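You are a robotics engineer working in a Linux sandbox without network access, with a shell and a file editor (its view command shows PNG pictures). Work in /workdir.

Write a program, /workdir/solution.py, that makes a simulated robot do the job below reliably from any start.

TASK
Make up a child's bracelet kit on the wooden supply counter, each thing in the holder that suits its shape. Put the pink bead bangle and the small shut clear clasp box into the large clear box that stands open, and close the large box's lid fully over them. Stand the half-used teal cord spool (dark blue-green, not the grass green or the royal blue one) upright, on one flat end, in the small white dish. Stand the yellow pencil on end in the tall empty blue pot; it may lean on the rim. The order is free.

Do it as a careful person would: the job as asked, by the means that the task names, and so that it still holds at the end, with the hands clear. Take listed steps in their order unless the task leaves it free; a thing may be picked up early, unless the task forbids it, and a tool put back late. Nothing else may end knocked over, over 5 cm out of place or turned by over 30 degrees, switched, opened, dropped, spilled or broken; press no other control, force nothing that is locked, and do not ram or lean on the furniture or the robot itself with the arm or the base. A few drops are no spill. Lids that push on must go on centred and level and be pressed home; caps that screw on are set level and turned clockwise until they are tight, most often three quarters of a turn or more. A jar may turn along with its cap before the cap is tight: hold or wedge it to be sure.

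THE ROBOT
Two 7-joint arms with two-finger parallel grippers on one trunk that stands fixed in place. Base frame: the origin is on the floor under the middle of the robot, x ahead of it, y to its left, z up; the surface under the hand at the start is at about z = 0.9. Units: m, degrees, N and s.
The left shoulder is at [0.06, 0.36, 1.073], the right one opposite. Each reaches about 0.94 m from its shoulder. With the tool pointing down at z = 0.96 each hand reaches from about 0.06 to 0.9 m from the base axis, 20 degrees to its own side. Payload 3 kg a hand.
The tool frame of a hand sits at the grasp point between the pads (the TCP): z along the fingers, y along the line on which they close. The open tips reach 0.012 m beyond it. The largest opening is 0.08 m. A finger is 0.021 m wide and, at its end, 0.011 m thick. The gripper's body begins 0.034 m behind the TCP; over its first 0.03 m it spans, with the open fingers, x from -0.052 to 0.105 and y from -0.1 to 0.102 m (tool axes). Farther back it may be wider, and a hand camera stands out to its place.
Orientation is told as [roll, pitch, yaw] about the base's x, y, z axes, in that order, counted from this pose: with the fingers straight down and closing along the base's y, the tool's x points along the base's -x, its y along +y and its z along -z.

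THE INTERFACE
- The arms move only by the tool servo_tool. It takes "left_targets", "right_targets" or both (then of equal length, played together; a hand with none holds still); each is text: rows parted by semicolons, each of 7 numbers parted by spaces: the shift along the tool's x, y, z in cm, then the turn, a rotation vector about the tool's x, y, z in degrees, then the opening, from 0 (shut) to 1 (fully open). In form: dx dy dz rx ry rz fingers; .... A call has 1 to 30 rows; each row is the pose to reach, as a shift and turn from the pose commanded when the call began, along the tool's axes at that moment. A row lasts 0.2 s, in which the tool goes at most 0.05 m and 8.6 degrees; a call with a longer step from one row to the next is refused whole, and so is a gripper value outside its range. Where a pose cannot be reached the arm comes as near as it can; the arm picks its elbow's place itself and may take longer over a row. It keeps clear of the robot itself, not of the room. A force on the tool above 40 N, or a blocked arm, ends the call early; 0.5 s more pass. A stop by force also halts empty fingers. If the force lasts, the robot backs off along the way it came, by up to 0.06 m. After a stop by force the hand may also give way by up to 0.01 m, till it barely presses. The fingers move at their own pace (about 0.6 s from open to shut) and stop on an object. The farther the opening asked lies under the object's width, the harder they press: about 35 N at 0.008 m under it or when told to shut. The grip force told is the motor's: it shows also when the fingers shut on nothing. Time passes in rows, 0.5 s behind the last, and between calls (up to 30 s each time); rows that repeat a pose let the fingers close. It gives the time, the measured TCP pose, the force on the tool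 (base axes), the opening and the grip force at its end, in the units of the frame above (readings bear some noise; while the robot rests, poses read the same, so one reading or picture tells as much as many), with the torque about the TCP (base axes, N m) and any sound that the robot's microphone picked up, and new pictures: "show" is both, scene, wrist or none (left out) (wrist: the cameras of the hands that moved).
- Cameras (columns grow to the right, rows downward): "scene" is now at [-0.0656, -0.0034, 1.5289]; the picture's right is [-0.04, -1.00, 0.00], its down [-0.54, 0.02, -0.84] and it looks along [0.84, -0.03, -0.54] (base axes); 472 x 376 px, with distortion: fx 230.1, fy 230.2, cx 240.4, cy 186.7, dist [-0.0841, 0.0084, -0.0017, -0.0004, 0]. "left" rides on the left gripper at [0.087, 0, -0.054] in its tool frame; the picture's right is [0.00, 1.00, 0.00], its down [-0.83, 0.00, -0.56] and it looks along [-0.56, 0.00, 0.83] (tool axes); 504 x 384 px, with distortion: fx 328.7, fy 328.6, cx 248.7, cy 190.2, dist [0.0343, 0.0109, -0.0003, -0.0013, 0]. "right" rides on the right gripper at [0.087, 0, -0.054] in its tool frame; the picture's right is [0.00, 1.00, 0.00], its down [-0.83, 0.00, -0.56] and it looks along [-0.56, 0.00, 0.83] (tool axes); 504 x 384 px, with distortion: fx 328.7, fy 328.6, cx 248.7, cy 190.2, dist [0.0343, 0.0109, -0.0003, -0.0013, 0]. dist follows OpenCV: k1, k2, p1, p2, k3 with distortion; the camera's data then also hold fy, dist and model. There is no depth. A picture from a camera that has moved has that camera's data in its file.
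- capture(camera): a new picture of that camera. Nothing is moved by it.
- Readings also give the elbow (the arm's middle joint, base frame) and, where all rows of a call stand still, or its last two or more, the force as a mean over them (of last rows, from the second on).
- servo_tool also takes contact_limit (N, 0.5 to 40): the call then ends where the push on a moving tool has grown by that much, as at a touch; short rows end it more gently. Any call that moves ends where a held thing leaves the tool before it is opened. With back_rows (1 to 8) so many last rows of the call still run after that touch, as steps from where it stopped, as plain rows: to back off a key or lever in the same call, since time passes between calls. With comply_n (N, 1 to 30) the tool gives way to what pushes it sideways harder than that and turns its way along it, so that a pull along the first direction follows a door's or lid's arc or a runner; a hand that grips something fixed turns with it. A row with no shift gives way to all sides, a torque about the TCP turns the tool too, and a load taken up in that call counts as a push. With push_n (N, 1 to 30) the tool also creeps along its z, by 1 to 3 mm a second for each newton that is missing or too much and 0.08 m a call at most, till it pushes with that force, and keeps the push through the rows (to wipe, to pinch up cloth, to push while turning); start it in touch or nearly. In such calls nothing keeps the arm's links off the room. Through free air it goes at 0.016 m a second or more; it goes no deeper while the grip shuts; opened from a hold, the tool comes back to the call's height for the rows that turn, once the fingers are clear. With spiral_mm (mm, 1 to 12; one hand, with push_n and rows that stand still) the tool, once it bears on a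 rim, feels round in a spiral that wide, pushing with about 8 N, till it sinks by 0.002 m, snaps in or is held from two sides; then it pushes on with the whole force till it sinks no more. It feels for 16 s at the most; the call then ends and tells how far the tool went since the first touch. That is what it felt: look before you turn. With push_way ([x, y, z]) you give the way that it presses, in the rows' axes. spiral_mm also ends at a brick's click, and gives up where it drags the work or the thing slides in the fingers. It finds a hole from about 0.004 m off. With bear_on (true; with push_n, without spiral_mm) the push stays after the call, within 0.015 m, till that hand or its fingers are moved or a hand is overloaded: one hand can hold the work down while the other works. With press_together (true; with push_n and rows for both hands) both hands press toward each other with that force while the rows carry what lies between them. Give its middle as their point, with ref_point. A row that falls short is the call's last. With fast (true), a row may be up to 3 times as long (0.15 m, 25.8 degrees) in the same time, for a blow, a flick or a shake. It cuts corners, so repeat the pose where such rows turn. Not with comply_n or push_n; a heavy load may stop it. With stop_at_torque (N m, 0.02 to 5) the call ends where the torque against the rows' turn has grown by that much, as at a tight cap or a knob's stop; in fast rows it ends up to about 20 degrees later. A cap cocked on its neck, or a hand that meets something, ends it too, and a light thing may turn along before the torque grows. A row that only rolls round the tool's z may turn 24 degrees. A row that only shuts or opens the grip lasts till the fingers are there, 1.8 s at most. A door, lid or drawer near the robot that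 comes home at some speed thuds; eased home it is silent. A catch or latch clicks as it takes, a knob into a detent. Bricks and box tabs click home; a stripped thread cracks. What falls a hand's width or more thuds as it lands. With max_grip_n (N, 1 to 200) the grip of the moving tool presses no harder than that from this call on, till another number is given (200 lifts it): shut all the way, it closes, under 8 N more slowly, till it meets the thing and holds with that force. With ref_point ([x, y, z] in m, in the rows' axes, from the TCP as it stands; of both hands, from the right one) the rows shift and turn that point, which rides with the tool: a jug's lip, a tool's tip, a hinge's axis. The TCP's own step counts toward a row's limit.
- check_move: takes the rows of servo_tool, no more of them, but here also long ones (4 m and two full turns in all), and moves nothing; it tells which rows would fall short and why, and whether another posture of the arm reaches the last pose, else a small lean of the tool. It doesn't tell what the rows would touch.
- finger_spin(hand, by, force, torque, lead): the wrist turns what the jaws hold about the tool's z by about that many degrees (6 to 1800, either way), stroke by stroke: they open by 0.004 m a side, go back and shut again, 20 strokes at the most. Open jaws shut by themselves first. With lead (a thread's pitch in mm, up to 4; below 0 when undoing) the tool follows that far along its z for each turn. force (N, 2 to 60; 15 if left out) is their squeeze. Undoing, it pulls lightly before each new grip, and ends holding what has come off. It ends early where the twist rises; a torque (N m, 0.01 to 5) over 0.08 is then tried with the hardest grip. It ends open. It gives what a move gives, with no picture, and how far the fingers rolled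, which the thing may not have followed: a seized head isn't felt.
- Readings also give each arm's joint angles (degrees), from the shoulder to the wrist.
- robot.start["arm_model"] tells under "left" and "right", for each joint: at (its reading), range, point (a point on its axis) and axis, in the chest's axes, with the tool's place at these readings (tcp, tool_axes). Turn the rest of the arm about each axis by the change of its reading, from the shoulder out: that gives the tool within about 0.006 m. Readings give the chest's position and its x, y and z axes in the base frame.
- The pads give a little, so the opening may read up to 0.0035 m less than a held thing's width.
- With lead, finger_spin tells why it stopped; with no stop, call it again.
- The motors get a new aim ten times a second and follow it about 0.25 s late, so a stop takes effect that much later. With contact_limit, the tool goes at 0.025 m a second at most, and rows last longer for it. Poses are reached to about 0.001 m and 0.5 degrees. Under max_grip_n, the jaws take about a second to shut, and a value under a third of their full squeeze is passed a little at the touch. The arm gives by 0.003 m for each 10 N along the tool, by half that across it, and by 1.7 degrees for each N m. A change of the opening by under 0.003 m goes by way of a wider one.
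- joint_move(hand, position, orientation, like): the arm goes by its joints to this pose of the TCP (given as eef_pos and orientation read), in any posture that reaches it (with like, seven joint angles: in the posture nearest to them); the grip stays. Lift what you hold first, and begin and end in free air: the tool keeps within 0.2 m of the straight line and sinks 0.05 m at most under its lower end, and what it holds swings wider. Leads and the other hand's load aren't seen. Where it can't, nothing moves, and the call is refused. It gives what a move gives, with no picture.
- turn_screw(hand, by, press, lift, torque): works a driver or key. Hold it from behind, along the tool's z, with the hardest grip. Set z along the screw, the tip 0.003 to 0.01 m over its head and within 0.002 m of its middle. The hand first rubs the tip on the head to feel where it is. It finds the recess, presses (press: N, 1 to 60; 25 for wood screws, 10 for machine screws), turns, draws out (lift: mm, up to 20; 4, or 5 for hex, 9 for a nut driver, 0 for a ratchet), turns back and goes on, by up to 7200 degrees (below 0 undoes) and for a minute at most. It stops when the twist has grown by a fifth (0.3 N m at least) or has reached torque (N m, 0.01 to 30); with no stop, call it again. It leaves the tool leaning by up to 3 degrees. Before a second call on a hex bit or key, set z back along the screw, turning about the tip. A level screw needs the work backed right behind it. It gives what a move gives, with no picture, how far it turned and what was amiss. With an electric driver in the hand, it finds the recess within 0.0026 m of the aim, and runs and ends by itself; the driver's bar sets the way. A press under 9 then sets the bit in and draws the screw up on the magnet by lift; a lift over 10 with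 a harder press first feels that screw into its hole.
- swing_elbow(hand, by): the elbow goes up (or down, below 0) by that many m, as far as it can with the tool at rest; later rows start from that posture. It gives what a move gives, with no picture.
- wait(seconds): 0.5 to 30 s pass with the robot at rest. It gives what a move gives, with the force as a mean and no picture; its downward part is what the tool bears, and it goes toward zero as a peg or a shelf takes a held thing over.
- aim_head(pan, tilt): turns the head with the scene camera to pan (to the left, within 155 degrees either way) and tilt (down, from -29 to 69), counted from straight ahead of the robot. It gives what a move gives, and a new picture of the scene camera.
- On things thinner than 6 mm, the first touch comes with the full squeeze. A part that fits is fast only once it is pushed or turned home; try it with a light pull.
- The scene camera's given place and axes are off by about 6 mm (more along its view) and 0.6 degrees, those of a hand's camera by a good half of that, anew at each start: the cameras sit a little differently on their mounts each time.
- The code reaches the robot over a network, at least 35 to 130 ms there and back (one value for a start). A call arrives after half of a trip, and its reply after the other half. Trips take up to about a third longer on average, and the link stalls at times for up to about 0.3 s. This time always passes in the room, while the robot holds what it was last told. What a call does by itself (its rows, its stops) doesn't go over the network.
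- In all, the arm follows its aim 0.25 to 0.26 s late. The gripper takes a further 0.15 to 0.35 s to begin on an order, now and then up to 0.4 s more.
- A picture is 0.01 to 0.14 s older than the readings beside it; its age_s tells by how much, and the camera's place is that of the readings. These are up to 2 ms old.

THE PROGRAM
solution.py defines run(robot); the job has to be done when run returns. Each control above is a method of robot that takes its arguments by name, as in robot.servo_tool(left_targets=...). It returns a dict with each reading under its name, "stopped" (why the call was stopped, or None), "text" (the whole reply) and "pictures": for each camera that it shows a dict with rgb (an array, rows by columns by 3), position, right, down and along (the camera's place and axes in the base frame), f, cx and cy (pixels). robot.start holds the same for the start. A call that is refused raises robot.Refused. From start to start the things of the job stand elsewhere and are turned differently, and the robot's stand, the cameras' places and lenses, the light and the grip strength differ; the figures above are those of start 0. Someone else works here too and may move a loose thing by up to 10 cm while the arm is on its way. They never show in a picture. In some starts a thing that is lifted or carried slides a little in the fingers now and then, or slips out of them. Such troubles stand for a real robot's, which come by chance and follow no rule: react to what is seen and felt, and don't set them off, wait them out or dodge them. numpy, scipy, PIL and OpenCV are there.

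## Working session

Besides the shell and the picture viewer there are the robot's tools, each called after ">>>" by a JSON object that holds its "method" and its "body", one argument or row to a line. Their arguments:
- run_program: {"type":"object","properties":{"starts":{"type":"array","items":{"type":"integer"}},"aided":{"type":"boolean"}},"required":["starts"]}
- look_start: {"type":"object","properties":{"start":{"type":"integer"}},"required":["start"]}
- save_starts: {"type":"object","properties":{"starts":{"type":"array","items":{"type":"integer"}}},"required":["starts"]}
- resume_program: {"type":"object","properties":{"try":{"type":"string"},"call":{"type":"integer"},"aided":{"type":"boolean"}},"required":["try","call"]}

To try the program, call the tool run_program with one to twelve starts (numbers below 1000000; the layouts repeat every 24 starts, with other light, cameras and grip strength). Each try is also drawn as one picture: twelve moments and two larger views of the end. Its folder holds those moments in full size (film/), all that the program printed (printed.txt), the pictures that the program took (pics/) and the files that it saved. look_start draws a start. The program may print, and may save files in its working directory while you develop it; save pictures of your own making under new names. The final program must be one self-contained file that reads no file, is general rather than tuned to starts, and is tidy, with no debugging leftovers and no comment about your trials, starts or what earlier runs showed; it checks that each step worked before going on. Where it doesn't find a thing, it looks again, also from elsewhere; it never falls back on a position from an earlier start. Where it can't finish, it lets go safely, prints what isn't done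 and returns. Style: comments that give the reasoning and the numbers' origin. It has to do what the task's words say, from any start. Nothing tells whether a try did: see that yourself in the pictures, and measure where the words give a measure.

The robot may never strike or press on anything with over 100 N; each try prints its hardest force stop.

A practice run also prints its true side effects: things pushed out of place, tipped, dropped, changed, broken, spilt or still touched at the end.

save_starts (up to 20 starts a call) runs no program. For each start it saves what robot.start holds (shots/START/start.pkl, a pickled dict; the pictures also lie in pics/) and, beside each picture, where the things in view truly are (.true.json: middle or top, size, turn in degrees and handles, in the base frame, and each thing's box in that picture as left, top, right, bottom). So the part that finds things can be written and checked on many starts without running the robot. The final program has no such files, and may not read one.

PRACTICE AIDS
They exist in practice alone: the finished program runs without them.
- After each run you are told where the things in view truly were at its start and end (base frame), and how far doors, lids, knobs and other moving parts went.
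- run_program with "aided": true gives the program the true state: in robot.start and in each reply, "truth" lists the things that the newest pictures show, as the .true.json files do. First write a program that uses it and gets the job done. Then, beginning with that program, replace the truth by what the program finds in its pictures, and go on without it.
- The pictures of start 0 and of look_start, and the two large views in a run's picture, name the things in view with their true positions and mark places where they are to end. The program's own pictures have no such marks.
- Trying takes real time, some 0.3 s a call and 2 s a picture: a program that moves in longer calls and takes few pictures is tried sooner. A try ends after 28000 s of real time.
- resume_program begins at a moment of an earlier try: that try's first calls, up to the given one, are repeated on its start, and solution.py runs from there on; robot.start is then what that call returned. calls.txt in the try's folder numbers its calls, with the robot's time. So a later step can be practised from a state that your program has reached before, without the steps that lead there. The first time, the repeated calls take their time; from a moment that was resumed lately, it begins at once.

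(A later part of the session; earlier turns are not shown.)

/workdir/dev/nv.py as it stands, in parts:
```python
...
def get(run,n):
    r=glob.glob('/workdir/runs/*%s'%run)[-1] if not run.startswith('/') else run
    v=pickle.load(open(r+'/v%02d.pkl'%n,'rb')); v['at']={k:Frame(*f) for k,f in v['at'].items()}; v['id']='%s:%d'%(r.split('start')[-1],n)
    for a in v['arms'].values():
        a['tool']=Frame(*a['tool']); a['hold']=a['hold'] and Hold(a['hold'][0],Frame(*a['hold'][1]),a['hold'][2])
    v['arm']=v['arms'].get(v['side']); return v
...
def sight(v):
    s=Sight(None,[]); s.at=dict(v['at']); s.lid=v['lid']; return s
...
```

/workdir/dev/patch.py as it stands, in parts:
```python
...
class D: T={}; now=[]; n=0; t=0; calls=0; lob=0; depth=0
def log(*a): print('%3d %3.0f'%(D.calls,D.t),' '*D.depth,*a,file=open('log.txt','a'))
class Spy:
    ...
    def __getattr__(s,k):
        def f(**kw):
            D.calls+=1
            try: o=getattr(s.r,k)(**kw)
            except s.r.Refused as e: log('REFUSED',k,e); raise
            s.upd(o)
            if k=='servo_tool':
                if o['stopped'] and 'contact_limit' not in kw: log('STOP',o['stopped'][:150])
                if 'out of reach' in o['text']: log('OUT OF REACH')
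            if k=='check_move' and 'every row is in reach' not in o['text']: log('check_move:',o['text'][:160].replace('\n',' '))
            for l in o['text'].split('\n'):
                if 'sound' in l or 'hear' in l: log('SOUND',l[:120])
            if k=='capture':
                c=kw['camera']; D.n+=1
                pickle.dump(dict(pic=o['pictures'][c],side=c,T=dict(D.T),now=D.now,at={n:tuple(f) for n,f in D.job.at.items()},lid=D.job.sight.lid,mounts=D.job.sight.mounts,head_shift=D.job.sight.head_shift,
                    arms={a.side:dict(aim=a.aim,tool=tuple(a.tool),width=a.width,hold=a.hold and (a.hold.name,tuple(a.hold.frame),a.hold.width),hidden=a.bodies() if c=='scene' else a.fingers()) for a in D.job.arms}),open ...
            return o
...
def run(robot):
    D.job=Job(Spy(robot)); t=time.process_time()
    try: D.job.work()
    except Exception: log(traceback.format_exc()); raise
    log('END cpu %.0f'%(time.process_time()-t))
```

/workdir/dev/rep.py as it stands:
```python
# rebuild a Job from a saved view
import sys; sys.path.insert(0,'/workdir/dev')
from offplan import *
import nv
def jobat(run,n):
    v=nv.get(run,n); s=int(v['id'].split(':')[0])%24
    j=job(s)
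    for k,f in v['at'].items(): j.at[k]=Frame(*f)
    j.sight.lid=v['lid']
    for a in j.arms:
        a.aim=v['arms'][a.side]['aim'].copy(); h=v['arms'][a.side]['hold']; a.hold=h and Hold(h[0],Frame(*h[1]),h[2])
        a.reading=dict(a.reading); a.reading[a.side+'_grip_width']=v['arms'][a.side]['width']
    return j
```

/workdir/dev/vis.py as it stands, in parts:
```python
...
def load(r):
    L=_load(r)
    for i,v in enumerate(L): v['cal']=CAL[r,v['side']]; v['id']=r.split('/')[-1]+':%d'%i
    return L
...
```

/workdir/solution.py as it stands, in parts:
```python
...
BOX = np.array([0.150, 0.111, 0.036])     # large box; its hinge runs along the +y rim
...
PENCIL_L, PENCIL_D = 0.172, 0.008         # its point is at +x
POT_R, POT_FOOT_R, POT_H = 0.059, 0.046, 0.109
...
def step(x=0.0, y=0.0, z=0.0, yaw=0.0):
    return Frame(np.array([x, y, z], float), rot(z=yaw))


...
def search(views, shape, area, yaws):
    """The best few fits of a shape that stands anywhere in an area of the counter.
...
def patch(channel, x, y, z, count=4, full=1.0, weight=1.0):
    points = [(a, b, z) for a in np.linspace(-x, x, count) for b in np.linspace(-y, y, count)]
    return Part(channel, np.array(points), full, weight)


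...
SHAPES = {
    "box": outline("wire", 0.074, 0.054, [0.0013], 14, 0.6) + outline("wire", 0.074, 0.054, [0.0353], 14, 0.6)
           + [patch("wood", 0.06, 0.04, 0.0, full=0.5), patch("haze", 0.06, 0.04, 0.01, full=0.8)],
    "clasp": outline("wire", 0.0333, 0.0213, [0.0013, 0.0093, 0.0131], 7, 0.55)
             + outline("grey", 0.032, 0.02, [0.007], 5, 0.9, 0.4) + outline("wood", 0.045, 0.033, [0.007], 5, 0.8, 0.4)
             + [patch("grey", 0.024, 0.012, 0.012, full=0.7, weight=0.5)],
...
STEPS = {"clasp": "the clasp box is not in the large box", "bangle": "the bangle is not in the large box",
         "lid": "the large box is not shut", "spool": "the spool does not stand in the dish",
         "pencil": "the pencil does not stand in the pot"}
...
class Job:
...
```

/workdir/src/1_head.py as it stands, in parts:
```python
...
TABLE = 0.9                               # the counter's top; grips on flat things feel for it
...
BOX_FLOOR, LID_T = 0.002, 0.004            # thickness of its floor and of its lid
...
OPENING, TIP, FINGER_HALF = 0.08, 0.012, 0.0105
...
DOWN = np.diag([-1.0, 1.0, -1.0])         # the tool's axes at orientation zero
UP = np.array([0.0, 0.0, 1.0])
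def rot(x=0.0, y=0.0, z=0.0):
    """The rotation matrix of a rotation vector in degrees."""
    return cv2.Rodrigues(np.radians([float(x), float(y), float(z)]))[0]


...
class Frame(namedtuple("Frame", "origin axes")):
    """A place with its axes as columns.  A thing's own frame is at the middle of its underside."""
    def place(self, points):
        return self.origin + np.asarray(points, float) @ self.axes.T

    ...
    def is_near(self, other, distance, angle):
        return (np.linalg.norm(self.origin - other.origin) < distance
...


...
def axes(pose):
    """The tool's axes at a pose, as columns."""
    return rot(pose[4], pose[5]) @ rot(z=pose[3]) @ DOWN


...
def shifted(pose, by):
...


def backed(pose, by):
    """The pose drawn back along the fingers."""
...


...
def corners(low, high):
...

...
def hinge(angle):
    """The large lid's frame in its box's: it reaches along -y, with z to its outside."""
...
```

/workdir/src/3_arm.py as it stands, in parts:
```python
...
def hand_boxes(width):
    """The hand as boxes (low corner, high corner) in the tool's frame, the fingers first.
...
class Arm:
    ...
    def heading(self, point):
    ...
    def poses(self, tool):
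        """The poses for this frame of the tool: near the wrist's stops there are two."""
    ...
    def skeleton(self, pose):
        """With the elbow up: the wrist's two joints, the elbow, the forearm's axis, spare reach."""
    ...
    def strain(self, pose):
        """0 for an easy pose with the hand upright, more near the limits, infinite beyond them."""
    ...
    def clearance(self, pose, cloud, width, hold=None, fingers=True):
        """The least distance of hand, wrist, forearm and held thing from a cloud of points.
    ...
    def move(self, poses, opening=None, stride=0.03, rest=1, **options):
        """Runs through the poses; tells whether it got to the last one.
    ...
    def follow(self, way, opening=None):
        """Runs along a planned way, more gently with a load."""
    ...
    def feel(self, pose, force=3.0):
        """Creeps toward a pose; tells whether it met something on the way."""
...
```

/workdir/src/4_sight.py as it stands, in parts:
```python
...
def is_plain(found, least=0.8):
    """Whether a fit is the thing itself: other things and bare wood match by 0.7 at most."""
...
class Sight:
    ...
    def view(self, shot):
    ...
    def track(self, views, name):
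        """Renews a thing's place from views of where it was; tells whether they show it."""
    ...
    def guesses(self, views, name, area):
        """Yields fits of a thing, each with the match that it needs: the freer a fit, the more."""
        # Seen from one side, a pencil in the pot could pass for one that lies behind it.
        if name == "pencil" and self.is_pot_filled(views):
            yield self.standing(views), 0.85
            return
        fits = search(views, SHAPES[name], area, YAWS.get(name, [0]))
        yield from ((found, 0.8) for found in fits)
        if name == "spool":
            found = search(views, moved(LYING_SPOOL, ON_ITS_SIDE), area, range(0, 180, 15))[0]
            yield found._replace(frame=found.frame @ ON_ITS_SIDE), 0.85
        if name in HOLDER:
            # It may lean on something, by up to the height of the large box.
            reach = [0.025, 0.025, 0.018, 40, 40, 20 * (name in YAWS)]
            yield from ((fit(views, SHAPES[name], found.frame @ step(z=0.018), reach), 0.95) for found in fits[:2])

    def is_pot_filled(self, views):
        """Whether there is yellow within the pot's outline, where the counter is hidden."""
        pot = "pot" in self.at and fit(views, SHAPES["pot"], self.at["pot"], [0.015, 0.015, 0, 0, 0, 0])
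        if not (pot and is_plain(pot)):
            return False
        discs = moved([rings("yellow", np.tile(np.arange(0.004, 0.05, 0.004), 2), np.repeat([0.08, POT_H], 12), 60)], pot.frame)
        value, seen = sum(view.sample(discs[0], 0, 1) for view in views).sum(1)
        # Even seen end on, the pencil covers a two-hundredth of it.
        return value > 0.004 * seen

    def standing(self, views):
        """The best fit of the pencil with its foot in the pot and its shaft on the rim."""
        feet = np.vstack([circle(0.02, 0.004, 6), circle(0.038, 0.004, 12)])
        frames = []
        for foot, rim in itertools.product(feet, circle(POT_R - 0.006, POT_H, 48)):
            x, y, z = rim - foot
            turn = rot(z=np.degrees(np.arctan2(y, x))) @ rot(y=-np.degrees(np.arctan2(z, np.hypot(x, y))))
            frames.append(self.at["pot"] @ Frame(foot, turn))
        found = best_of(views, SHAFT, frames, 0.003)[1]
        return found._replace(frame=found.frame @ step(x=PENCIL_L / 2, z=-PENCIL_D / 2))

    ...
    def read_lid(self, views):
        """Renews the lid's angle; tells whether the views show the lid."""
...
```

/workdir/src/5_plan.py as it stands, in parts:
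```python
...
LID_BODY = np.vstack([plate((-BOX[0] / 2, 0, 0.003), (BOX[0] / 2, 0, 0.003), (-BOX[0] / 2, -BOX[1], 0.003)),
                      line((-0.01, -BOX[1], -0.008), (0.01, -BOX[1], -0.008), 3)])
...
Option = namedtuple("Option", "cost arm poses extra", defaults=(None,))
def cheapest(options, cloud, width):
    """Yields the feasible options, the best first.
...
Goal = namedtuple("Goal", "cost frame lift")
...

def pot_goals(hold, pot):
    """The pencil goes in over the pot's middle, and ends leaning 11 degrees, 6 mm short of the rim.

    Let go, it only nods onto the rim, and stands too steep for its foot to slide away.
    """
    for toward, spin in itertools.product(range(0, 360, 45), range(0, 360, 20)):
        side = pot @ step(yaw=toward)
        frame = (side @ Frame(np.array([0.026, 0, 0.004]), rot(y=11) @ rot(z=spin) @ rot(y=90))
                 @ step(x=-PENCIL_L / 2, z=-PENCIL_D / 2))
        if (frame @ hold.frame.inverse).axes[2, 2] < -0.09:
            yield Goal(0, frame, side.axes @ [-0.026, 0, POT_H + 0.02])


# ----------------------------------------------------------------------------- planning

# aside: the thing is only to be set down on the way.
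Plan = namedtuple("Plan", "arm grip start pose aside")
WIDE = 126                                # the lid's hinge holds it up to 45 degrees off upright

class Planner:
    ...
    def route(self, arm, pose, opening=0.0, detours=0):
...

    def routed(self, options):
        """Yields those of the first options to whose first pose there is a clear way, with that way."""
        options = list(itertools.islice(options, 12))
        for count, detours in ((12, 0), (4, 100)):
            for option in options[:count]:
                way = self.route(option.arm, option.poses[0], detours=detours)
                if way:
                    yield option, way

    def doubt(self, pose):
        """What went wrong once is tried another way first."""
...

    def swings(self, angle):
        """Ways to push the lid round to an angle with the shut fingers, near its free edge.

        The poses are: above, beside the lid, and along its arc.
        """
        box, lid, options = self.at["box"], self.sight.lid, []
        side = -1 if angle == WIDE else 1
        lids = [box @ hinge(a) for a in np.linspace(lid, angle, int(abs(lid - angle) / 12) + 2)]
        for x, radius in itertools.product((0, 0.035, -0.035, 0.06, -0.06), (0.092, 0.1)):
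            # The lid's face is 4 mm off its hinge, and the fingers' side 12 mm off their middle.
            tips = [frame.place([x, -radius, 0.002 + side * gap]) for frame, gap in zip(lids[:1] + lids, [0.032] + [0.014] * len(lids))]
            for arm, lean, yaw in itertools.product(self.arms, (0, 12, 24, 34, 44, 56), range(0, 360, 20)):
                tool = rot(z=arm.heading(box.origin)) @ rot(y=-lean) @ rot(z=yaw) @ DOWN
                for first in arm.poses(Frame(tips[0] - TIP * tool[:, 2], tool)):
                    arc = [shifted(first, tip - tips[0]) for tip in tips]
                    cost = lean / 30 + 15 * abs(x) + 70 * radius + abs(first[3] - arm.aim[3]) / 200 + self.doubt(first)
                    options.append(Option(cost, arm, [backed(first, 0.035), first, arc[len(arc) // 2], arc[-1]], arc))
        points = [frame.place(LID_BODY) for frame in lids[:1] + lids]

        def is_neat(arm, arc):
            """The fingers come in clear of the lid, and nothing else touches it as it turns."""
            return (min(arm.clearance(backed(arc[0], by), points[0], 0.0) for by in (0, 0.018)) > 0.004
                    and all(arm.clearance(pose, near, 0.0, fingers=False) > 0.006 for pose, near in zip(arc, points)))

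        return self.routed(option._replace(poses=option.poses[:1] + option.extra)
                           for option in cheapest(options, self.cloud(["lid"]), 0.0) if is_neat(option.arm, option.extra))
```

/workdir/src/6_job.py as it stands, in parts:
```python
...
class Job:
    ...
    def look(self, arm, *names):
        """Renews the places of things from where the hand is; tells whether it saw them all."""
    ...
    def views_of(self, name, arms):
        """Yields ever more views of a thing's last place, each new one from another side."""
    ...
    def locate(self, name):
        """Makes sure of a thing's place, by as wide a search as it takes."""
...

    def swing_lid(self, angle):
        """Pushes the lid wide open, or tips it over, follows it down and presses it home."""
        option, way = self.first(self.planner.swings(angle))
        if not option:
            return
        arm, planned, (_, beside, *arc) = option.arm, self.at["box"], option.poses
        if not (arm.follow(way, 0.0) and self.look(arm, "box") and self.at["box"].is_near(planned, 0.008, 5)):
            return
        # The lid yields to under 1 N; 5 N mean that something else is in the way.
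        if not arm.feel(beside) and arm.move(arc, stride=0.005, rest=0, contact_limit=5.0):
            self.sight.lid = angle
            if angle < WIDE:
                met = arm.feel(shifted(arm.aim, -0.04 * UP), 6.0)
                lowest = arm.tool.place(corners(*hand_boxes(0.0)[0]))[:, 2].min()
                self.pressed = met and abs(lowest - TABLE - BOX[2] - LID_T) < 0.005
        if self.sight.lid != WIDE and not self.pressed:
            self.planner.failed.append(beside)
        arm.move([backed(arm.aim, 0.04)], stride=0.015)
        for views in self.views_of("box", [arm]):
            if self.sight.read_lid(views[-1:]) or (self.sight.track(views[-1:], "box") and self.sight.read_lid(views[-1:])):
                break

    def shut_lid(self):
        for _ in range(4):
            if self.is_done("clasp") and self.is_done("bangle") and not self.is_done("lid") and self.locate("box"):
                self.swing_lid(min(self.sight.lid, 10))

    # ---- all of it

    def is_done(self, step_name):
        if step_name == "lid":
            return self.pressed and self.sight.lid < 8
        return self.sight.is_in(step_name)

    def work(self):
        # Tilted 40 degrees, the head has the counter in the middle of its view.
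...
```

```bash
cd /workdir; cat > dev/t.py <<'E'
from rep import *
j=jobat('start59',22)
box=j.at['box']; lid=102
arm=j.arms[0]
print(arm.upper,arm.fore,arm.length,arm.offset)
cloud=j.planner.cloud(['lid']); P=(box@hinge(lid)).place(LID_BODY)
for lean in (12,24,30,34,44,56):
  for yaw in (0,90,180,270):
    for radius,gap in ((.1,.032),(.1,.024),(.104,.024)):
      tip=(box@hinge(lid)).place([0.0,-radius,.002+gap])
      tool=rot(z=arm.heading(box.origin))@rot(y=-lean)@rot(z=yaw)@DOWN
      for p in arm.poses(Frame(tip-TIP*tool[:,2],tool))[:1]:
        q=shifted(p,(box@hinge(lid)).axes[:,2]*(.014-gap))
        print(lean,yaw,radius,gap,'spare %.3f %.3f strain %.1f'%(arm.skeleton(p)[4],arm.skeleton(backed(p,.035))[4],arm.strain(p)),'clear %.3f'%arm.clearance(p,cloud,0),'lid %.3f %.3f %.3f'%(arm.clearance(p,P,0),arm.clearance(backed(p,.018),P,0),arm.clearance(q,P,0,fingers=False)))
E
cd dev; OMP_NUM_THREADS=1 python3 t.py; cd ..; python3 - <<'E'
import json
for s in range(24):
    th={}
    for c in ['scene','left','right']:
        for t in json.load(open(f'/workdir/shots/{s}/pics/000_{c}.true.json'))['things']: th[t['name']]=t
    print(s,th['card box']['centre'][:2],th['card box']['yaw'],end=' | ')
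E
```

```text
0.3265589839523635 0.39279374995027605 0.207 0.08795891086183363
12 0 0.1 0.032 spare -0.042 -0.042 strain inf clear 0.034 lid 0.007 0.011 0.026
12 0 0.1 0.024 spare -0.035 -0.035 strain inf clear 0.036 lid 0.005 0.005 0.026
12 0 0.104 0.024 spare -0.037 -0.037 strain inf clear 0.036 lid 0.006 0.007 0.029
12 90 0.1 0.032 spare -0.042 -0.042 strain inf clear 0.026 lid 0.003 0.011 0.026
12 90 0.1 0.024 spare -0.035 -0.035 strain inf clear 0.028 lid 0.002 0.004 0.026
12 90 0.104 0.024 spare -0.037 -0.037 strain inf clear 0.028 lid 0.005 0.006 0.029
12 180 0.1 0.032 spare -0.042 -0.042 strain inf clear 0.034 lid 0.007 0.011 0.026
12 180 0.1 0.024 spare -0.035 -0.035 strain inf clear 0.036 lid 0.005 0.005 0.026
12 180 0.104 0.024 spare -0.037 -0.037 strain inf clear 0.036 lid 0.006 0.007 0.029
12 270 0.1 0.032 spare -0.042 -0.042 strain inf clear 0.085 lid 0.003 0.011 0.026
12 270 0.1 0.024 spare -0.035 -0.035 strain inf clear 0.087 lid 0.002 0.004 0.026
12 270 0.104 0.024 spare -0.037 -0.037 strain inf clear 0.087 lid 0.005 0.006 0.029
24 0 0.1 0.032 spare 0.001 0.009 strain inf clear 0.034 lid 0.003 0.007 0.021
24 0 0.1 0.024 spare 0.008 0.016 strain 1.7 clear 0.036 lid 0.001 0.001 0.021
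24 0 0.104 0.024 spare 0.007 0.014 strain 1.8 clear 0.036 lid 0.003 0.003 0.024
24 90 0.1 0.032 spare 0.001 0.009 strain inf clear 0.026 lid 0.000 0.005 0.022
24 90 0.1 0.024 spare 0.008 0.016 strain 1.7 clear 0.028 lid 0.000 0.000 0.022
24 90 0.104 0.024 spare 0.007 0.014 strain 1.8 clear 0.028 lid 0.000 0.002 0.025
24 180 0.1 0.032 spare 0.001 0.009 strain inf clear 0.034 lid 0.003 0.007 0.021
24 180 0.1 0.024 spare 0.008 0.016 strain 1.7 clear 0.036 lid 0.001 0.001 0.021
24 180 0.104 0.024 spare 0.007 0.014 strain 1.8 clear 0.036 lid 0.003 0.003 0.024
24 270 0.1 0.032 spare 0.001 0.009 strain inf clear 0.085 lid 0.000 0.005 0.022
24 270 0.1 0.024 spare 0.008 0.016 strain 1.7 clear 0.087 lid 0.000 0.000 0.022
24 270 0.104 0.024 spare 0.007 0.014 strain 1.8 clear 0.087 lid 0.000 0.002 0.025
30 0 0.1 0.032 spare 0.020 0.032 strain 1.0 clear 0.034 lid 0.000 0.004 0.018
30 0 0.1 0.024 spare 0.027 0.039 strain 0.7 clear 0.036 lid 0.001 0.000 0.018
30 0 0.104 0.024 spare 0.026 0.038 strain 0.8 clear 0.036 lid 0.001 0.001 0.021
30 90 0.1 0.032 spare 0.020 0.032 strain 1.0 clear 0.026 lid 0.000 0.003 0.021
30 90 0.1 0.024 spare 0.027 0.039 strain 0.7 clear 0.028 lid 0.000 0.000 0.021
30 90 0.104 0.024 spare 0.026 0.038 strain 0.8 clear 0.028 lid 0.000 0.000 0.024
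30 180 0.1 0.032 spare 0.020 0.032 strain 1.0 clear 0.034 lid 0.000 0.004 0.018
30 180 0.1 0.024 spare 0.027 0.039 strain 0.7 clear 0.036 lid 0.001 0.000 0.018
30 180 0.104 0.024 spare 0.026 0.038 strain 0.8 clear 0.036 lid 0.001 0.001 0.021
30 270 0.1 0.032 spare 0.020 0.032 strain 1.0 clear 0.081 lid 0.000 0.003 0.021
30 270 0.1 0.024 spare 0.027 0.039 strain 0.7 clear 0.083 lid 0.000 0.000 0.021
30 270 0.104 0.024 spare 0.026 0.038 strain 0.8 clear 0.086 lid 0.000 0.000 0.024
34 0 0.1 0.032 spare 0.031 0.046 strain 0.8 clear 0.034 lid 0.000 0.002 0.017
34 0 0.1 0.024 spare 0.038 0.053 strain 0.8 clear 0.036 lid 0.000 0.000 0.017
34 0 0.104 0.024 spare 0.037 0.052 strain 0.8 clear 0.036 lid 0.000 0.000 0.020
34 90 0.1 0.032 spare 0.031 0.046 strain 0.8 clear 0.026 lid 0.000 0.001 0.020
34 90 0.1 0.024 spare 0.038 0.053 strain 0.8 clear 0.028 lid 0.000 0.000 0.020
34 90 0.104 0.024 spare 0.037 0.052 strain 0.8 clear 0.028 lid 0.000 0.000 0.023
34 180 0.1 0.032 spare 0.031 0.046 strain 0.8 clear 0.034 lid 0.000 0.002 0.017
34 180 0.1 0.024 spare 0.038 0.053 strain 0.8 clear 0.036 lid 0.000 0.000 0.017
34 180 0.104 0.024 spare 0.037 0.052 strain 0.8 clear 0.036 lid 0.000 0.000 0.020
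34 270 0.1 0.032 spare 0.031 0.046 strain 0.8 clear 0.073 lid 0.000 0.001 0.020
34 270 0.1 0.024 spare 0.038 0.053 strain 0.8 clear 0.075 lid 0.000 0.000 0.020
34 270 0.104 0.024 spare 0.037 0.052 strain 0.8 clear 0.079 lid 0.000 0.000 0.023
44 0 0.1 0.032 spare 0.055 0.076 strain 1.6 clear 0.034 lid 0.000 0.000 0.014
44 0 0.1 0.024 spare 0.062 0.084 strain 1.7 clear 0.036 lid 0.000 0.000 0.014
44 0 0.104 0.024 spare 0.061 0.082 strain 1.6 clear 0.036 lid 0.000 0.000 0.016
44 90 0.1 0.032 spare 0.055 0.076 strain 1.6 clear 0.026 lid 0.000 0.000 0.019
44 90 0.1 0.024 spare 0.062 0.084 strain 1.7 clear 0.028 lid 0.000 0.000 0.019
44 90 0.104 0.024 spare 0.061 0.082 strain 1.6 clear 0.028 lid 0.000 0.000 0.021
44 180 0.1 0.032 spare 0.055 0.076 strain 1.6 clear 0.034 lid 0.000 0.000 0.014
44 180 0.1 0.024 spare 0.062 0.084 strain 1.7 clear 0.036 lid 0.000 0.000 0.014
44 180 0.104 0.024 spare 0.061 0.082 strain 1.6 clear 0.036 lid 0.000 0.000 0.016
44 270 0.1 0.032 spare 0.055 0.076 strain 1.6 clear 0.056 lid 0.000 0.000 0.019
44 270 0.1 0.024 spare 0.062 0.084 strain 1.7 clear 0.057 lid 0.000 0.000 0.019
44 270 0.104 0.024 spare 0.061 0.082 strain 1.6 clear 0.061 lid 0.000 0.000 0.021
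56 0 0.1 0.032 spare -0.009 -0.008 strain inf clear 0.034 lid 0.000 0.000 0.012
56 0 0.1 0.024 spare -0.019 -0.004 strain inf clear 0.036 lid 0.000 0.000 0.012
56 0 0.104 0.024 spare -0.015 -0.005 strain inf clear 0.036 lid 0.000 0.000 0.014
56 90 0.1 0.032 spare -0.009 -0.008 strain inf clear 0.026 lid 0.000 0.000 0.018
56 90 0.1 0.024 spare -0.019 -0.004 strain inf clear 0.029 lid 0.000 0.000 0.018
56 90 0.104 0.024 spare -0.015 -0.005 strain inf clear 0.028 lid 0.000 0.000 0.019
56 180 0.1 0.032 spare -0.009 -0.008 strain inf clear 0.034 lid 0.000 0.000 0.012
56 180 0.1 0.024 spare -0.019 -0.004 strain inf clear 0.036 lid 0.000 0.000 0.012
56 180 0.104 0.024 spare -0.015 -0.005 strain inf clear 0.036 lid 0.000 0.000 0.014
56 270 0.1 0.032 spare -0.009 -0.008 strain inf clear 0.039 lid 0.000 0.000 0.018
56 270 0.1 0.024 spare -0.019 -0.004 strain inf clear 0.040 lid 0.000 0.000 0.018
56 270 0.104 0.024 spare -0.015 -0.005 strain inf clear 0.043 lid 0.000 0.000 0.019
0 [0.612, -0.178] -171.0 | 1 [0.854, -0.135] 95.0 | 2 [0.538, -0.014] 25.0 | 3 [0.763, -0.093] -49.0 | 4 [0.678, -0.002] 162.0 | 5 [0.739, -0.062] -57.0 | 6 [0.728, -0.022] -179.0 | 7 [0.54, -0.148] -66.0 | 8 [0.594, -0.211] -5.0 | 9 [0.738, -0.321] 92.0 | 10 [0.624, -0.214] 29.0 | 11 [0.799, -0.134] -89.0 | 12 [0.808, -0.19] -12.0 | 13 [0.738, -0.177] -84.0 | 14 [0.627, -0.069] -178.0 | 15 [0.648, -0.232] -130.0 | 16 [0.587, -0.09] -7.0 | 17 [0.522, 0.017] -15.0 | 18 [0.564, -0.16] -110.0 | 19 [0.574, -0.262] -109.0 | 20 [0.524, -0.046] 47.0 | 21 [0.72, -0.118] 98.0 | 22 [0.659, -0.238] -53.0 | 23 [0.547, -0.15] -83.0 | 
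```

```bash
cd /workdir; python3 - <<'E'
import re
def sub(f,a,b):
    s=open(f).read(); assert s.count(a)==1,(f,a,s.count(a)); open(f,'w').write(s.replace(a,b))
s=open('src/5_plan.py').read()
a=s.index("        for x, radius in itertools.product((0, 0.035"); b=s.index("        points = [frame.place(LID_BODY)")
s=s[:a]+'''        for x, radius in itertools.product((0, 0.035, -0.035, 0.06, -0.06), (0.092, 0.1)):
            # The lid's face is 4 mm off its hinge, and the fingers' side 12 mm off their middle.
            # They end 2 cm from the free edge, so as not to slide off it.
            tips = [frame.place([x, -r, 0.002 + side * 0.014]) for frame, r in zip(lids, np.linspace(radius, 0.09, len(lids)))]
            for arm, lean, yaw in itertools.product(self.arms, (0, 12, 24, 34, 44, 56), range(0, 360, 20)):
                tool = rot(z=arm.heading(box.origin)) @ rot(y=-lean) @ rot(z=yaw) @ DOWN
                # Fingers that slant across the lid's edge have to start farther from its face.
                _, along, across = tool[:, 2] @ lids[0].axes
                gap = (0.015 + (BOX[1] - radius) * max(side * across, 0)) / max(along, 0.4)
                start = tips[0] + side * gap * lids[0].axes[:, 2]
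                for first in arm.poses(Frame(start - TIP * tool[:, 2], tool)):
                    arc = [shifted(first, tip - start) for tip in [start] + tips]
                    cost = lean / 30 + 15 * abs(x) + 70 * radius + abs(first[3] - arm.aim[3]) / 200 + self.doubt(first)
                    options.append(Option(cost, arm, [backed(first, 0.035), first, arc[len(arc) // 2], arc[-1]], arc))
'''+s[b:]
a=s.index("def pot_goals"); b=s.index("# ----------------------------------------------------------------------------- planning")
s=s[:a]+'''def pot_goals(hold, pot):
    """The pencil goes in over the pot's middle, and ends leaning 18 degrees, 6 mm short of the rim.

    Let go, it only nods onto the rim.  With its foot farther out it would stand steeper, but
    be apt to roll round the rim to the far side, where it leans twice as much.
    """
    for toward, spin in itertools.product(range(0, 360, 45), range(0, 360, 20)):
        side = pot @ step(yaw=toward)
        frame = (side @ Frame(np.array([0.012, 0, 0.004]), rot(y=18) @ rot(z=spin) @ rot(y=90))
                 @ step(x=-PENCIL_L / 2, z=-PENCIL_D / 2))
        if (frame @ hold.frame.inverse).axes[2, 2] < -0.09:
            yield Goal(0, frame, side.axes @ [-0.012, 0, POT_H + 0.02])


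'''+s[b:]
open('src/5_plan.py','w').write(s)
s=open('src/4_sight.py').read()
a=s.index("        # Seen from one side, a pencil in the pot"); b=s.index("        fits = search(views, SHAPES[name], area")
s=s[:a]+'''        if name == "pencil" and "pot" in self.at and is_plain(found := self.standing(views)):
            # Seen from one side only, it might as well be lying behind the pot.
            if len(views) > 1:
                yield found, 0.85
            return
'''+s[b:]
a=s.index("    def is_pot_filled"); b=s.index("    def standing")
s=s[:a]+s[b:]
open('src/4_sight.py','w').write(s)
s=open('dev/patch.py').read()
s=s.replace("""                if o['stopped'] and 'contact_limit' not in kw: log('STOP',o['stopped'][:150])""","""                f=max(np.linalg.norm(o[a+'_ft_force']) for a in('left','right'))
                if o['stopped'] and ('contact_limit' not in kw or f>10 or 'contact' not in o['stopped']): log('STOP %.0f N'%f,o['stopped'][:150])""")
s=s.replace("    D.job=Job(Spy(robot))","    for k in list(STEPS):\n        if ONLY and k not in ONLY: del STEPS[k]\n    D.job=Job(Spy(robot))")
open('dev/patch.py','w').write(s)
E
cat > dev/build.sh <<'E'
cd /workdir
cat src/[1-6]*.py > solution.py
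if [ "$1" = dev ]; then cat dev/patch.py >> solution.py; echo "ONLY='$2'" >> solution.py; fi
python3 -c "import ast;ast.parse(open('solution.py').read())"
E
cat > dev/t.py <<'E'
from rep import *
j=jobat('start59',22)
b=j.at['box']
for dx in (0,.02,.04,.06):
  j.at['box']=step(dx)@b
  for lid in (98,102):
    j.sight.lid=lid; o,way=j.first(j.planner.swings(10)); print(dx,lid,o and (round(o.cost,1),o.poses[1]))
from nv import get,view,sight
for run,ns in (('start59',(31,32,33)),('start57',(36,39)),('start49',(32,35)),('start48',(33,)),('start61',(29,))):
  for n in ns:
    v=get(run,n); S=sight(v); f=S.standing([view(v)]); print(run,n,f.match,f.shown,f.frame.tilt)
E
cd dev; OMP_NUM_THREADS=1 python3 t.py
```

```text
0 98 (np.float64(10.1), array([  0.904,  -0.17 ,   1.04 , -22.994,   7.02 , -22.951]))
0 102 (np.float64(12.2), array([  0.912,  -0.195,   1.036, -22.994,   7.02 , -22.951]))
0.02 98 None
0.02 102 None
0.04 98 None
0.04 102 None
0.06 98 None
0.06 102 None
start59 31 1.0307775 0.9733515 75.24586325107134
start59 32 0.83547103 0.9414156 79.72580472408363
start59 33 0.85411525 0.94670963 75.24586325107134
start57 36 1.070361 0.9733515 77.61509968595017
start57 39 1.0321726 0.94905907 49.08561677997488
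start49 32 1.0903261 0.97239655 77.61509968595017
start49 35 1.0192813 0.97239655 49.08561677997487
start48 33 1.0520937 0.97239655 77.61509968595017
start61 29 1.1008629 0.9733515 69.58616618681573
```

```bash
cd /workdir; cat > dev/t.py <<'E'
from rep import *
import offplan
j=jobat('start59',22)
j.sight.lid=102
box=j.at['box']; lid=102; angle=10
lids = [box @ hinge(a) for a in np.linspace(lid, angle, int(abs(lid - angle) / 12) + 2)]
points = [frame.place(LID_BODY) for frame in lids[:1] + lids]
cloud=j.planner.cloud(['lid'])
def ch(options,cloud,w):
    for o in options:
        lean=np.hypot(*o.poses[1][4:])
        if o.arm.side=='right' and lean>30 and abs(o.poses[1][1]+.135)<.01 and int(round((o.poses[1][3]-17)/20))%3==0:
            a=o.arm; arc=o.extra
            print(o.poses[1],[round(a.strain(p),1) for p in o.poses],np.array([a.clearance(p,cloud,0) for p in o.poses])*1000,np.array([a.clearance(backed(arc[0], by), points[0], 0.0) for by in (0, 0.018)])*1000,min(a.clearance(pose, near, 0.0, fingers=False) for pose, near in zip(arc, points)))
    return []
offplan.cheapest=ch
list(j.planner.swings(10))
E
cd dev; OMP_NUM_THREADS=1 python3 t.py | sed 's/np.float64//g' | head -40
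```

```text
[  0.922  -0.136   1.024  17.006   9.944 -32.513] [(0.8), (1.5), (1.3), inf] [27.969 27.969 77.44  28.831] [0.    7.009] 0.0
[  0.922  -0.136   1.024  77.006   9.944 -32.513] [(0.8), (1.5), (1.3), inf] [36.28  29.289 77.387 26.731] [0. 0.] 0.0
[  0.922  -0.136   1.024 137.006   9.944 -32.513] [(0.8), (1.5), (1.3), inf] [27.936 36.301 69.394 25.562] [0.    0.406] 0.0
[  0.922  -0.136   1.024 197.006   9.944 -32.513] [(0.8), (1.5), (1.3), inf] [27.969 27.969 80.279 28.831] [0.    7.009] 0.0
[   0.922   -0.136    1.024 -102.994    9.944  -32.513] [(1.6), (2.3), (2.3), inf] [53.504 53.503 77.387 26.731] [0. 0.] 0.0
[  0.922  -0.136   1.024 -42.994   9.944 -32.513] [(0.8), (1.5), (1.3), inf] [76.07  60.74  69.394 25.562] [0.    0.406] 0.0
[  0.933  -0.136   1.02   17.006  12.869 -42.076] [(1.5), (1.7), inf, inf] [24.225 24.225 57.359 28.108] [0. 0.] 0.0
[  0.933  -0.136   1.02   77.006  12.869 -42.076] [(1.5), (1.7), inf, (2.1)] [30.352 25.043 59.196 25.978] [0. 0.] 0.0
[  0.933  -0.136   1.02  137.006  12.869 -42.076] [(1.5), (1.7), inf, (1.4)] [23.242 29.654 50.14  24.554] [0. 0.] 0.0
[  0.933  -0.136   1.02  197.006  12.869 -42.076] [(1.5), (1.7), inf, (1.4)] [24.225 24.225 84.979 28.108] [0. 0.] 0.0
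[   0.933   -0.136    1.02  -102.994   12.869  -42.076] [(2.0), (2.3), inf, inf] [46.118 44.175 59.196 25.978] [0. 0.] 0.0
[  0.933  -0.136   1.02  -42.994  12.869 -42.076] [(1.5), (1.7), inf, inf] [63.381 38.2   50.14  24.554] [0. 0.] 0.0
[  0.958  -0.137   1.013  17.006  16.379 -53.551] [inf, inf, (1.9), inf] [16.634  9.946 33.068  4.729] [0. 0.] 0.0
[  0.958  -0.137   1.013  77.006  16.379 -53.551] [inf, inf, inf, inf] [17.406 16.474 37.041  8.491] [0. 0.] 0.0
[  0.958  -0.137   1.013 137.006  16.379 -53.551] [inf, inf, inf, inf] [15.941 24.72  27.198  8.491] [0. 0.] 0.0
[  0.958  -0.137   1.013 197.006  16.379 -53.551] [inf, inf, inf, inf] [16.634 16.634 70.656 27.781] [0. 0.] 0.0
[   0.958   -0.137    1.013 -102.994   16.379  -53.551] [inf, inf, (1.9), inf] [34.47  16.474 37.041  8.491] [0. 0.] 0.0
[  0.958  -0.137   1.013 -42.994  16.379 -53.551] [inf, inf, (1.9), inf] [30.975 27.054 27.198  8.491] [0. 0.] 0.0
[  0.916  -0.136   1.034  17.006   9.944 -32.513] [(0.7), (1.2), (1.3), inf] [29.761 29.761 81.433 28.831] [2.983 9.908] 0.0029832369986274396
[  0.916  -0.136   1.034  77.006   9.944 -32.513] [(0.7), (1.2), (1.3), inf] [42.335 32.55  81.378 26.731] [0.    3.003] 0.0
[  0.916  -0.136   1.034 137.006   9.944 -32.513] [(0.7), (1.2), (1.3), inf] [28.942 34.73  73.269 25.562] [0.    2.105] 0.0
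[  0.916  -0.136   1.034 197.006   9.944 -32.513] [(0.7), (1.2), (1.3), inf] [29.761 29.761 82.502 28.831] [2.983 9.908] 0.0029832369986274396
[   0.916   -0.136    1.034 -102.994    9.944  -32.513] [(1.5), (2.0), (2.3), inf] [56.51  55.34  81.378 26.731] [0.    3.003] 0.0
[  0.916  -0.136   1.034 -42.994   9.944 -32.513] [(0.7), (1.2), (1.3), inf] [77.862 70.032 73.269 25.562] [0.    2.105] 0.0
[  0.924  -0.136   1.03   17.006  12.869 -42.076] [(1.5), (1.5), inf, inf] [26.979 26.979 61.345 28.108] [0.    4.937] 0.0
[  0.924  -0.136   1.03   77.006  12.869 -42.076] [(1.5), (1.5), inf, (2.1)] [37.504 28.212 63.186 25.978] [0. 0.] 0.0
[  0.924  -0.136   1.03  137.006  12.869 -42.076] [(1.5), (1.5), inf, (1.4)] [26.019 27.689 54.041 24.554] [0. 0.] 0.0
[  0.924  -0.136   1.03  197.006  12.869 -42.076] [(1.5), (1.5), inf, (1.4)] [26.979 26.979 87.232 28.108] [0.    4.937] 0.0
[   0.924   -0.136    1.03  -102.994   12.869  -42.076] [(2.1), (2.1), inf, inf] [50.063 48.895 63.186 25.978] [0. 0.] 0.0
[  0.924  -0.136   1.03  -42.994  12.869 -42.076] [(1.5), (1.5), inf, inf] [73.521 50.06  54.041 24.554] [0. 0.] 0.0
[  0.942  -0.137   1.024  17.006  16.379 -53.551] [inf, inf, (1.9), inf] [21.259 19.043 36.929  4.729] [0. 0.] 0.0
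[  0.942  -0.137   1.024  77.006  16.379 -53.551] [inf, inf, inf, inf] [25.753 22.048 40.951  8.491] [0. 0.] 0.0
[  0.942  -0.137   1.024 137.006  16.379 -53.551] [inf, inf, inf, inf] [20.68  21.16  31.03   8.491] [0. 0.] 0.0
[  0.942  -0.137   1.024 197.006  16.379 -53.551] [inf, inf, inf, inf] [21.259 21.259 73.963 27.781] [0. 0.] 0.0
[   0.942   -0.137    1.024 -102.994   16.379  -53.551] [inf, inf, (1.9), inf] [46.936 22.989 40.951  8.491] [0. 0.] 0.0
[  0.942  -0.137   1.024 -42.994  16.379 -53.551] [inf, inf, (1.9), inf] [43.234 27.651 31.03   8.491] [0. 0.] 0.0
```

```bash
cd /workdir; python3 - <<'E'
def sub(f,a,b):
    s=open(f).read(); assert s.count(a)==1,(f,a,s.count(a)); open(f,'w').write(s.replace(a,b))
s=open('src/5_plan.py').read()
a=s.index("    def swings(self, angle)")
s=s[:a]+'''    def swings(self, angle):
        """Ways to push the lid round to an angle with the fingertips, near its free edge.

        The fingers are shut.  Only to bring the lid ajar they are open, and the farther one
        pulls it: that reaches 7 cm more.  The poses are: above, beside the lid, along its arc.
        """
        box, lid, options = self.at["box"], self.sight.lid, []
        side, opening = -1 if angle == WIDE else 1, OPENING * (angle == AJAR)
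        lids = [box @ hinge(a) for a in np.linspace(lid, angle, int(abs(lid - angle) / 12) + 2)]
        for x, radius in itertools.product((0, 0.035, -0.035, 0.06, -0.06), (0.092, 0.1)):
            # The lid's face is 4 mm off its hinge, and the fingers' side 12 mm off their middle.
            # They end 2 cm from the free edge, so as not to slide off it.
            radii = np.linspace(radius, 0.09, len(lids))
            tips = [frame.place([x, -r, 0.002 + side * 0.014]) for frame, r in zip(lids, radii)]
            for arm, lean, yaw in itertools.product(self.arms, (0, 12, 24, 34, 44), range(0, 360, 20)):
                tool = rot(z=arm.heading(box.origin)) @ rot(y=-lean) @ rot(z=yaw) @ DOWN
                _, closing, (_, along, across) = tool.T @ lids[0].axes
                if opening and abs(closing[0]) > 0.35:
                    continue
                # Fingers that slant across the lid's edge have to start farther from its face.
                gap = (0.015 + (BOX[1] - radius) * max(side * across, 0)) / max(along, 0.4)
                start = tips[0] + side * gap * lids[0].axes[:, 2]
                finger = [0, np.sign(closing[2]) * (opening and opening / 2 + 0.012), TIP]
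                for first in arm.poses(Frame(start - tool @ finger, tool)):
                    arc = [shifted(first, tip - start) for tip in [start] + tips]
                    above = backed(first, 0.035 + opening / 2)
                    cost = lean / 30 + 15 * abs(x) + 70 * radius + abs(first[3] - arm.aim[3]) / 200 + self.doubt(first)
                    options.append(Option(cost, arm, [above, first, arc[len(arc) // 2], arc[-1]], arc))
        points = [frame.place(LID_BODY) for frame in lids[:1] + lids]

        def is_neat(arm, arc):
            """The hand comes in clear of the lid, and only the fingers touch it as it turns."""
            return (all(arm.clearance(backed(arc[0], by), points[0], 0.0, fingers=not opening) > 0.004 for by in (0, 0.018))
                    and all(arm.clearance(pose, near, 0.0, fingers=False) > 0.006 for pose, near in zip(arc, points)))

        return self.routed((option._replace(poses=option.poses[:1] + option.extra)
                            for option in cheapest(options, self.cloud(["lid"]), opening)
                            if is_neat(option.arm, option.extra)), opening)
'''
open('src/5_plan.py','w').write(s)
sub('src/5_plan.py',"def routed(self, options):","def routed(self, options, opening=0.0):")
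sub('src/5_plan.py',"way = self.route(option.arm, option.poses[0], detours=detours)","way = self.route(option.arm, option.poses[0], opening, detours)")
sub('src/5_plan.py',"WIDE = 126                                # the lid's hinge holds it up to 45 degrees off upright",
"# Angles that the lid is pushed to; its hinge holds it up to 45 degrees off upright.\nSHUT, AJAR, WIDE = 10, 70, 126")
s=open('src/6_job.py').read()
a=s.index("    def swing_lid"); b=s.index("    # ---- all of it")
s=s[:a]+'''    def swing_lid(self, angle):
        """Pushes the lid to an angle, and a shut one home; tells whether there was a way to try."""
        option, way = self.first(self.planner.swings(angle))
        if not option:
            return False
        arm, planned, (_, beside, *arc) = option.arm, self.at["box"], option.poses
        if not (arm.follow(way, OPENING * (angle == AJAR)) and self.look(arm, "box")
                and self.at["box"].is_near(planned, 0.008, 5)):
            return True
        # The lid yields to under 1 N; 5 N mean that something else is in the way.
        done = not arm.feel(beside) and arm.move(arc, stride=0.005, rest=0, contact_limit=5.0)
        if done:
            self.sight.lid = angle
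        if done and angle <= SHUT:
            met = arm.feel(shifted(arm.aim, -0.04 * UP), 6.0)
            lowest = arm.tool.place(corners(*hand_boxes(0.0)[0]))[:, 2].min()
            done = self.pressed = met and abs(lowest - TABLE - BOX[2] - LID_T) < 0.005
        if not done:
            self.planner.failed.append(beside)
        arm.move([backed(arm.aim, 0.04)], stride=0.015)
        for views in self.views_of("box", [arm]):
            if self.sight.read_lid(views[-1:]) or (self.sight.track(views[-1:], "box") and self.sight.read_lid(views[-1:])):
                break
        return True

    def shut_lid(self):
        for _ in range(5):
            if self.is_done("lid") or not (self.is_done("clasp") and self.is_done("bangle") and self.locate("box")):
                return
            # A lid that stands at the edge of the arm's reach is first drawn nearer.
            if not (self.swing_lid(min(self.sight.lid, SHUT)) or (self.sight.lid > AJAR + 10 and self.swing_lid(AJAR))):
                return

'''+s[b:]
open('src/6_job.py','w').write(s)
E
cat > dev/t.py <<'E'
from rep import *
j=jobat('start59',22)
b=j.at['box']
for dx in (0,.02,.04,.06,.08):
  j.at['box']=step(dx)@b
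  for lid,ang in ((102,10),(102,70),(70,10)):
    j.sight.lid=lid; t=time.time(); o,way=j.first(j.planner.swings(ang)); print(dx,lid,ang,o and (round(o.cost,1),o.poses[1]),round(time.time()-t,1))
E
cd dev; OMP_NUM_THREADS=1 python3 t.py; cd ..; sh dev/build.sh dev pencil
```

```text
0 102 10 (np.float64(12.2), array([  0.912,  -0.195,   1.036, -22.994,   7.02 , -22.951])) 1.3
0 102 70 (np.float64(8.8), array([  0.865,  -0.123,   1.018,  77.006,   7.02 , -22.951])) 0.5
0 70 10 (np.float64(8.2), array([  0.849,  -0.135,   1.044,  -2.994,   7.02 , -22.951])) 0.9
0.02 102 10 None 1.0
0.02 102 70 (np.float64(8.9), array([  0.884,  -0.14 ,   1.015, -83.417,   6.85 , -23.002])) 0.7
0.02 70 10 (np.float64(8.1), array([  0.869,  -0.135,   1.044,  -3.417,   6.85 , -23.002])) 0.9
0.04 102 10 None 1.0
0.04 102 70 (np.float64(10.1), array([  0.904,  -0.175,   1.015, -83.82 ,   6.688, -23.049])) 0.6
0.04 70 10 (np.float64(8.5), array([  0.889,  -0.135,   1.044,  -3.82 ,   6.688, -23.049])) 1.0
0.06 102 10 None 1.0
0.06 102 70 None 0.4
0.06 70 10 (np.float64(9.1), array([  0.91 ,  -0.136,   1.045,  -4.205,   9.255, -32.716])) 1.2
0.08 102 10 None 0.9
0.08 102 70 None 0.3
0.08 70 10 (np.float64(9.9), array([  0.93 ,  -0.136,   1.045,  -4.572,   9.045, -32.775])) 1.3
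```

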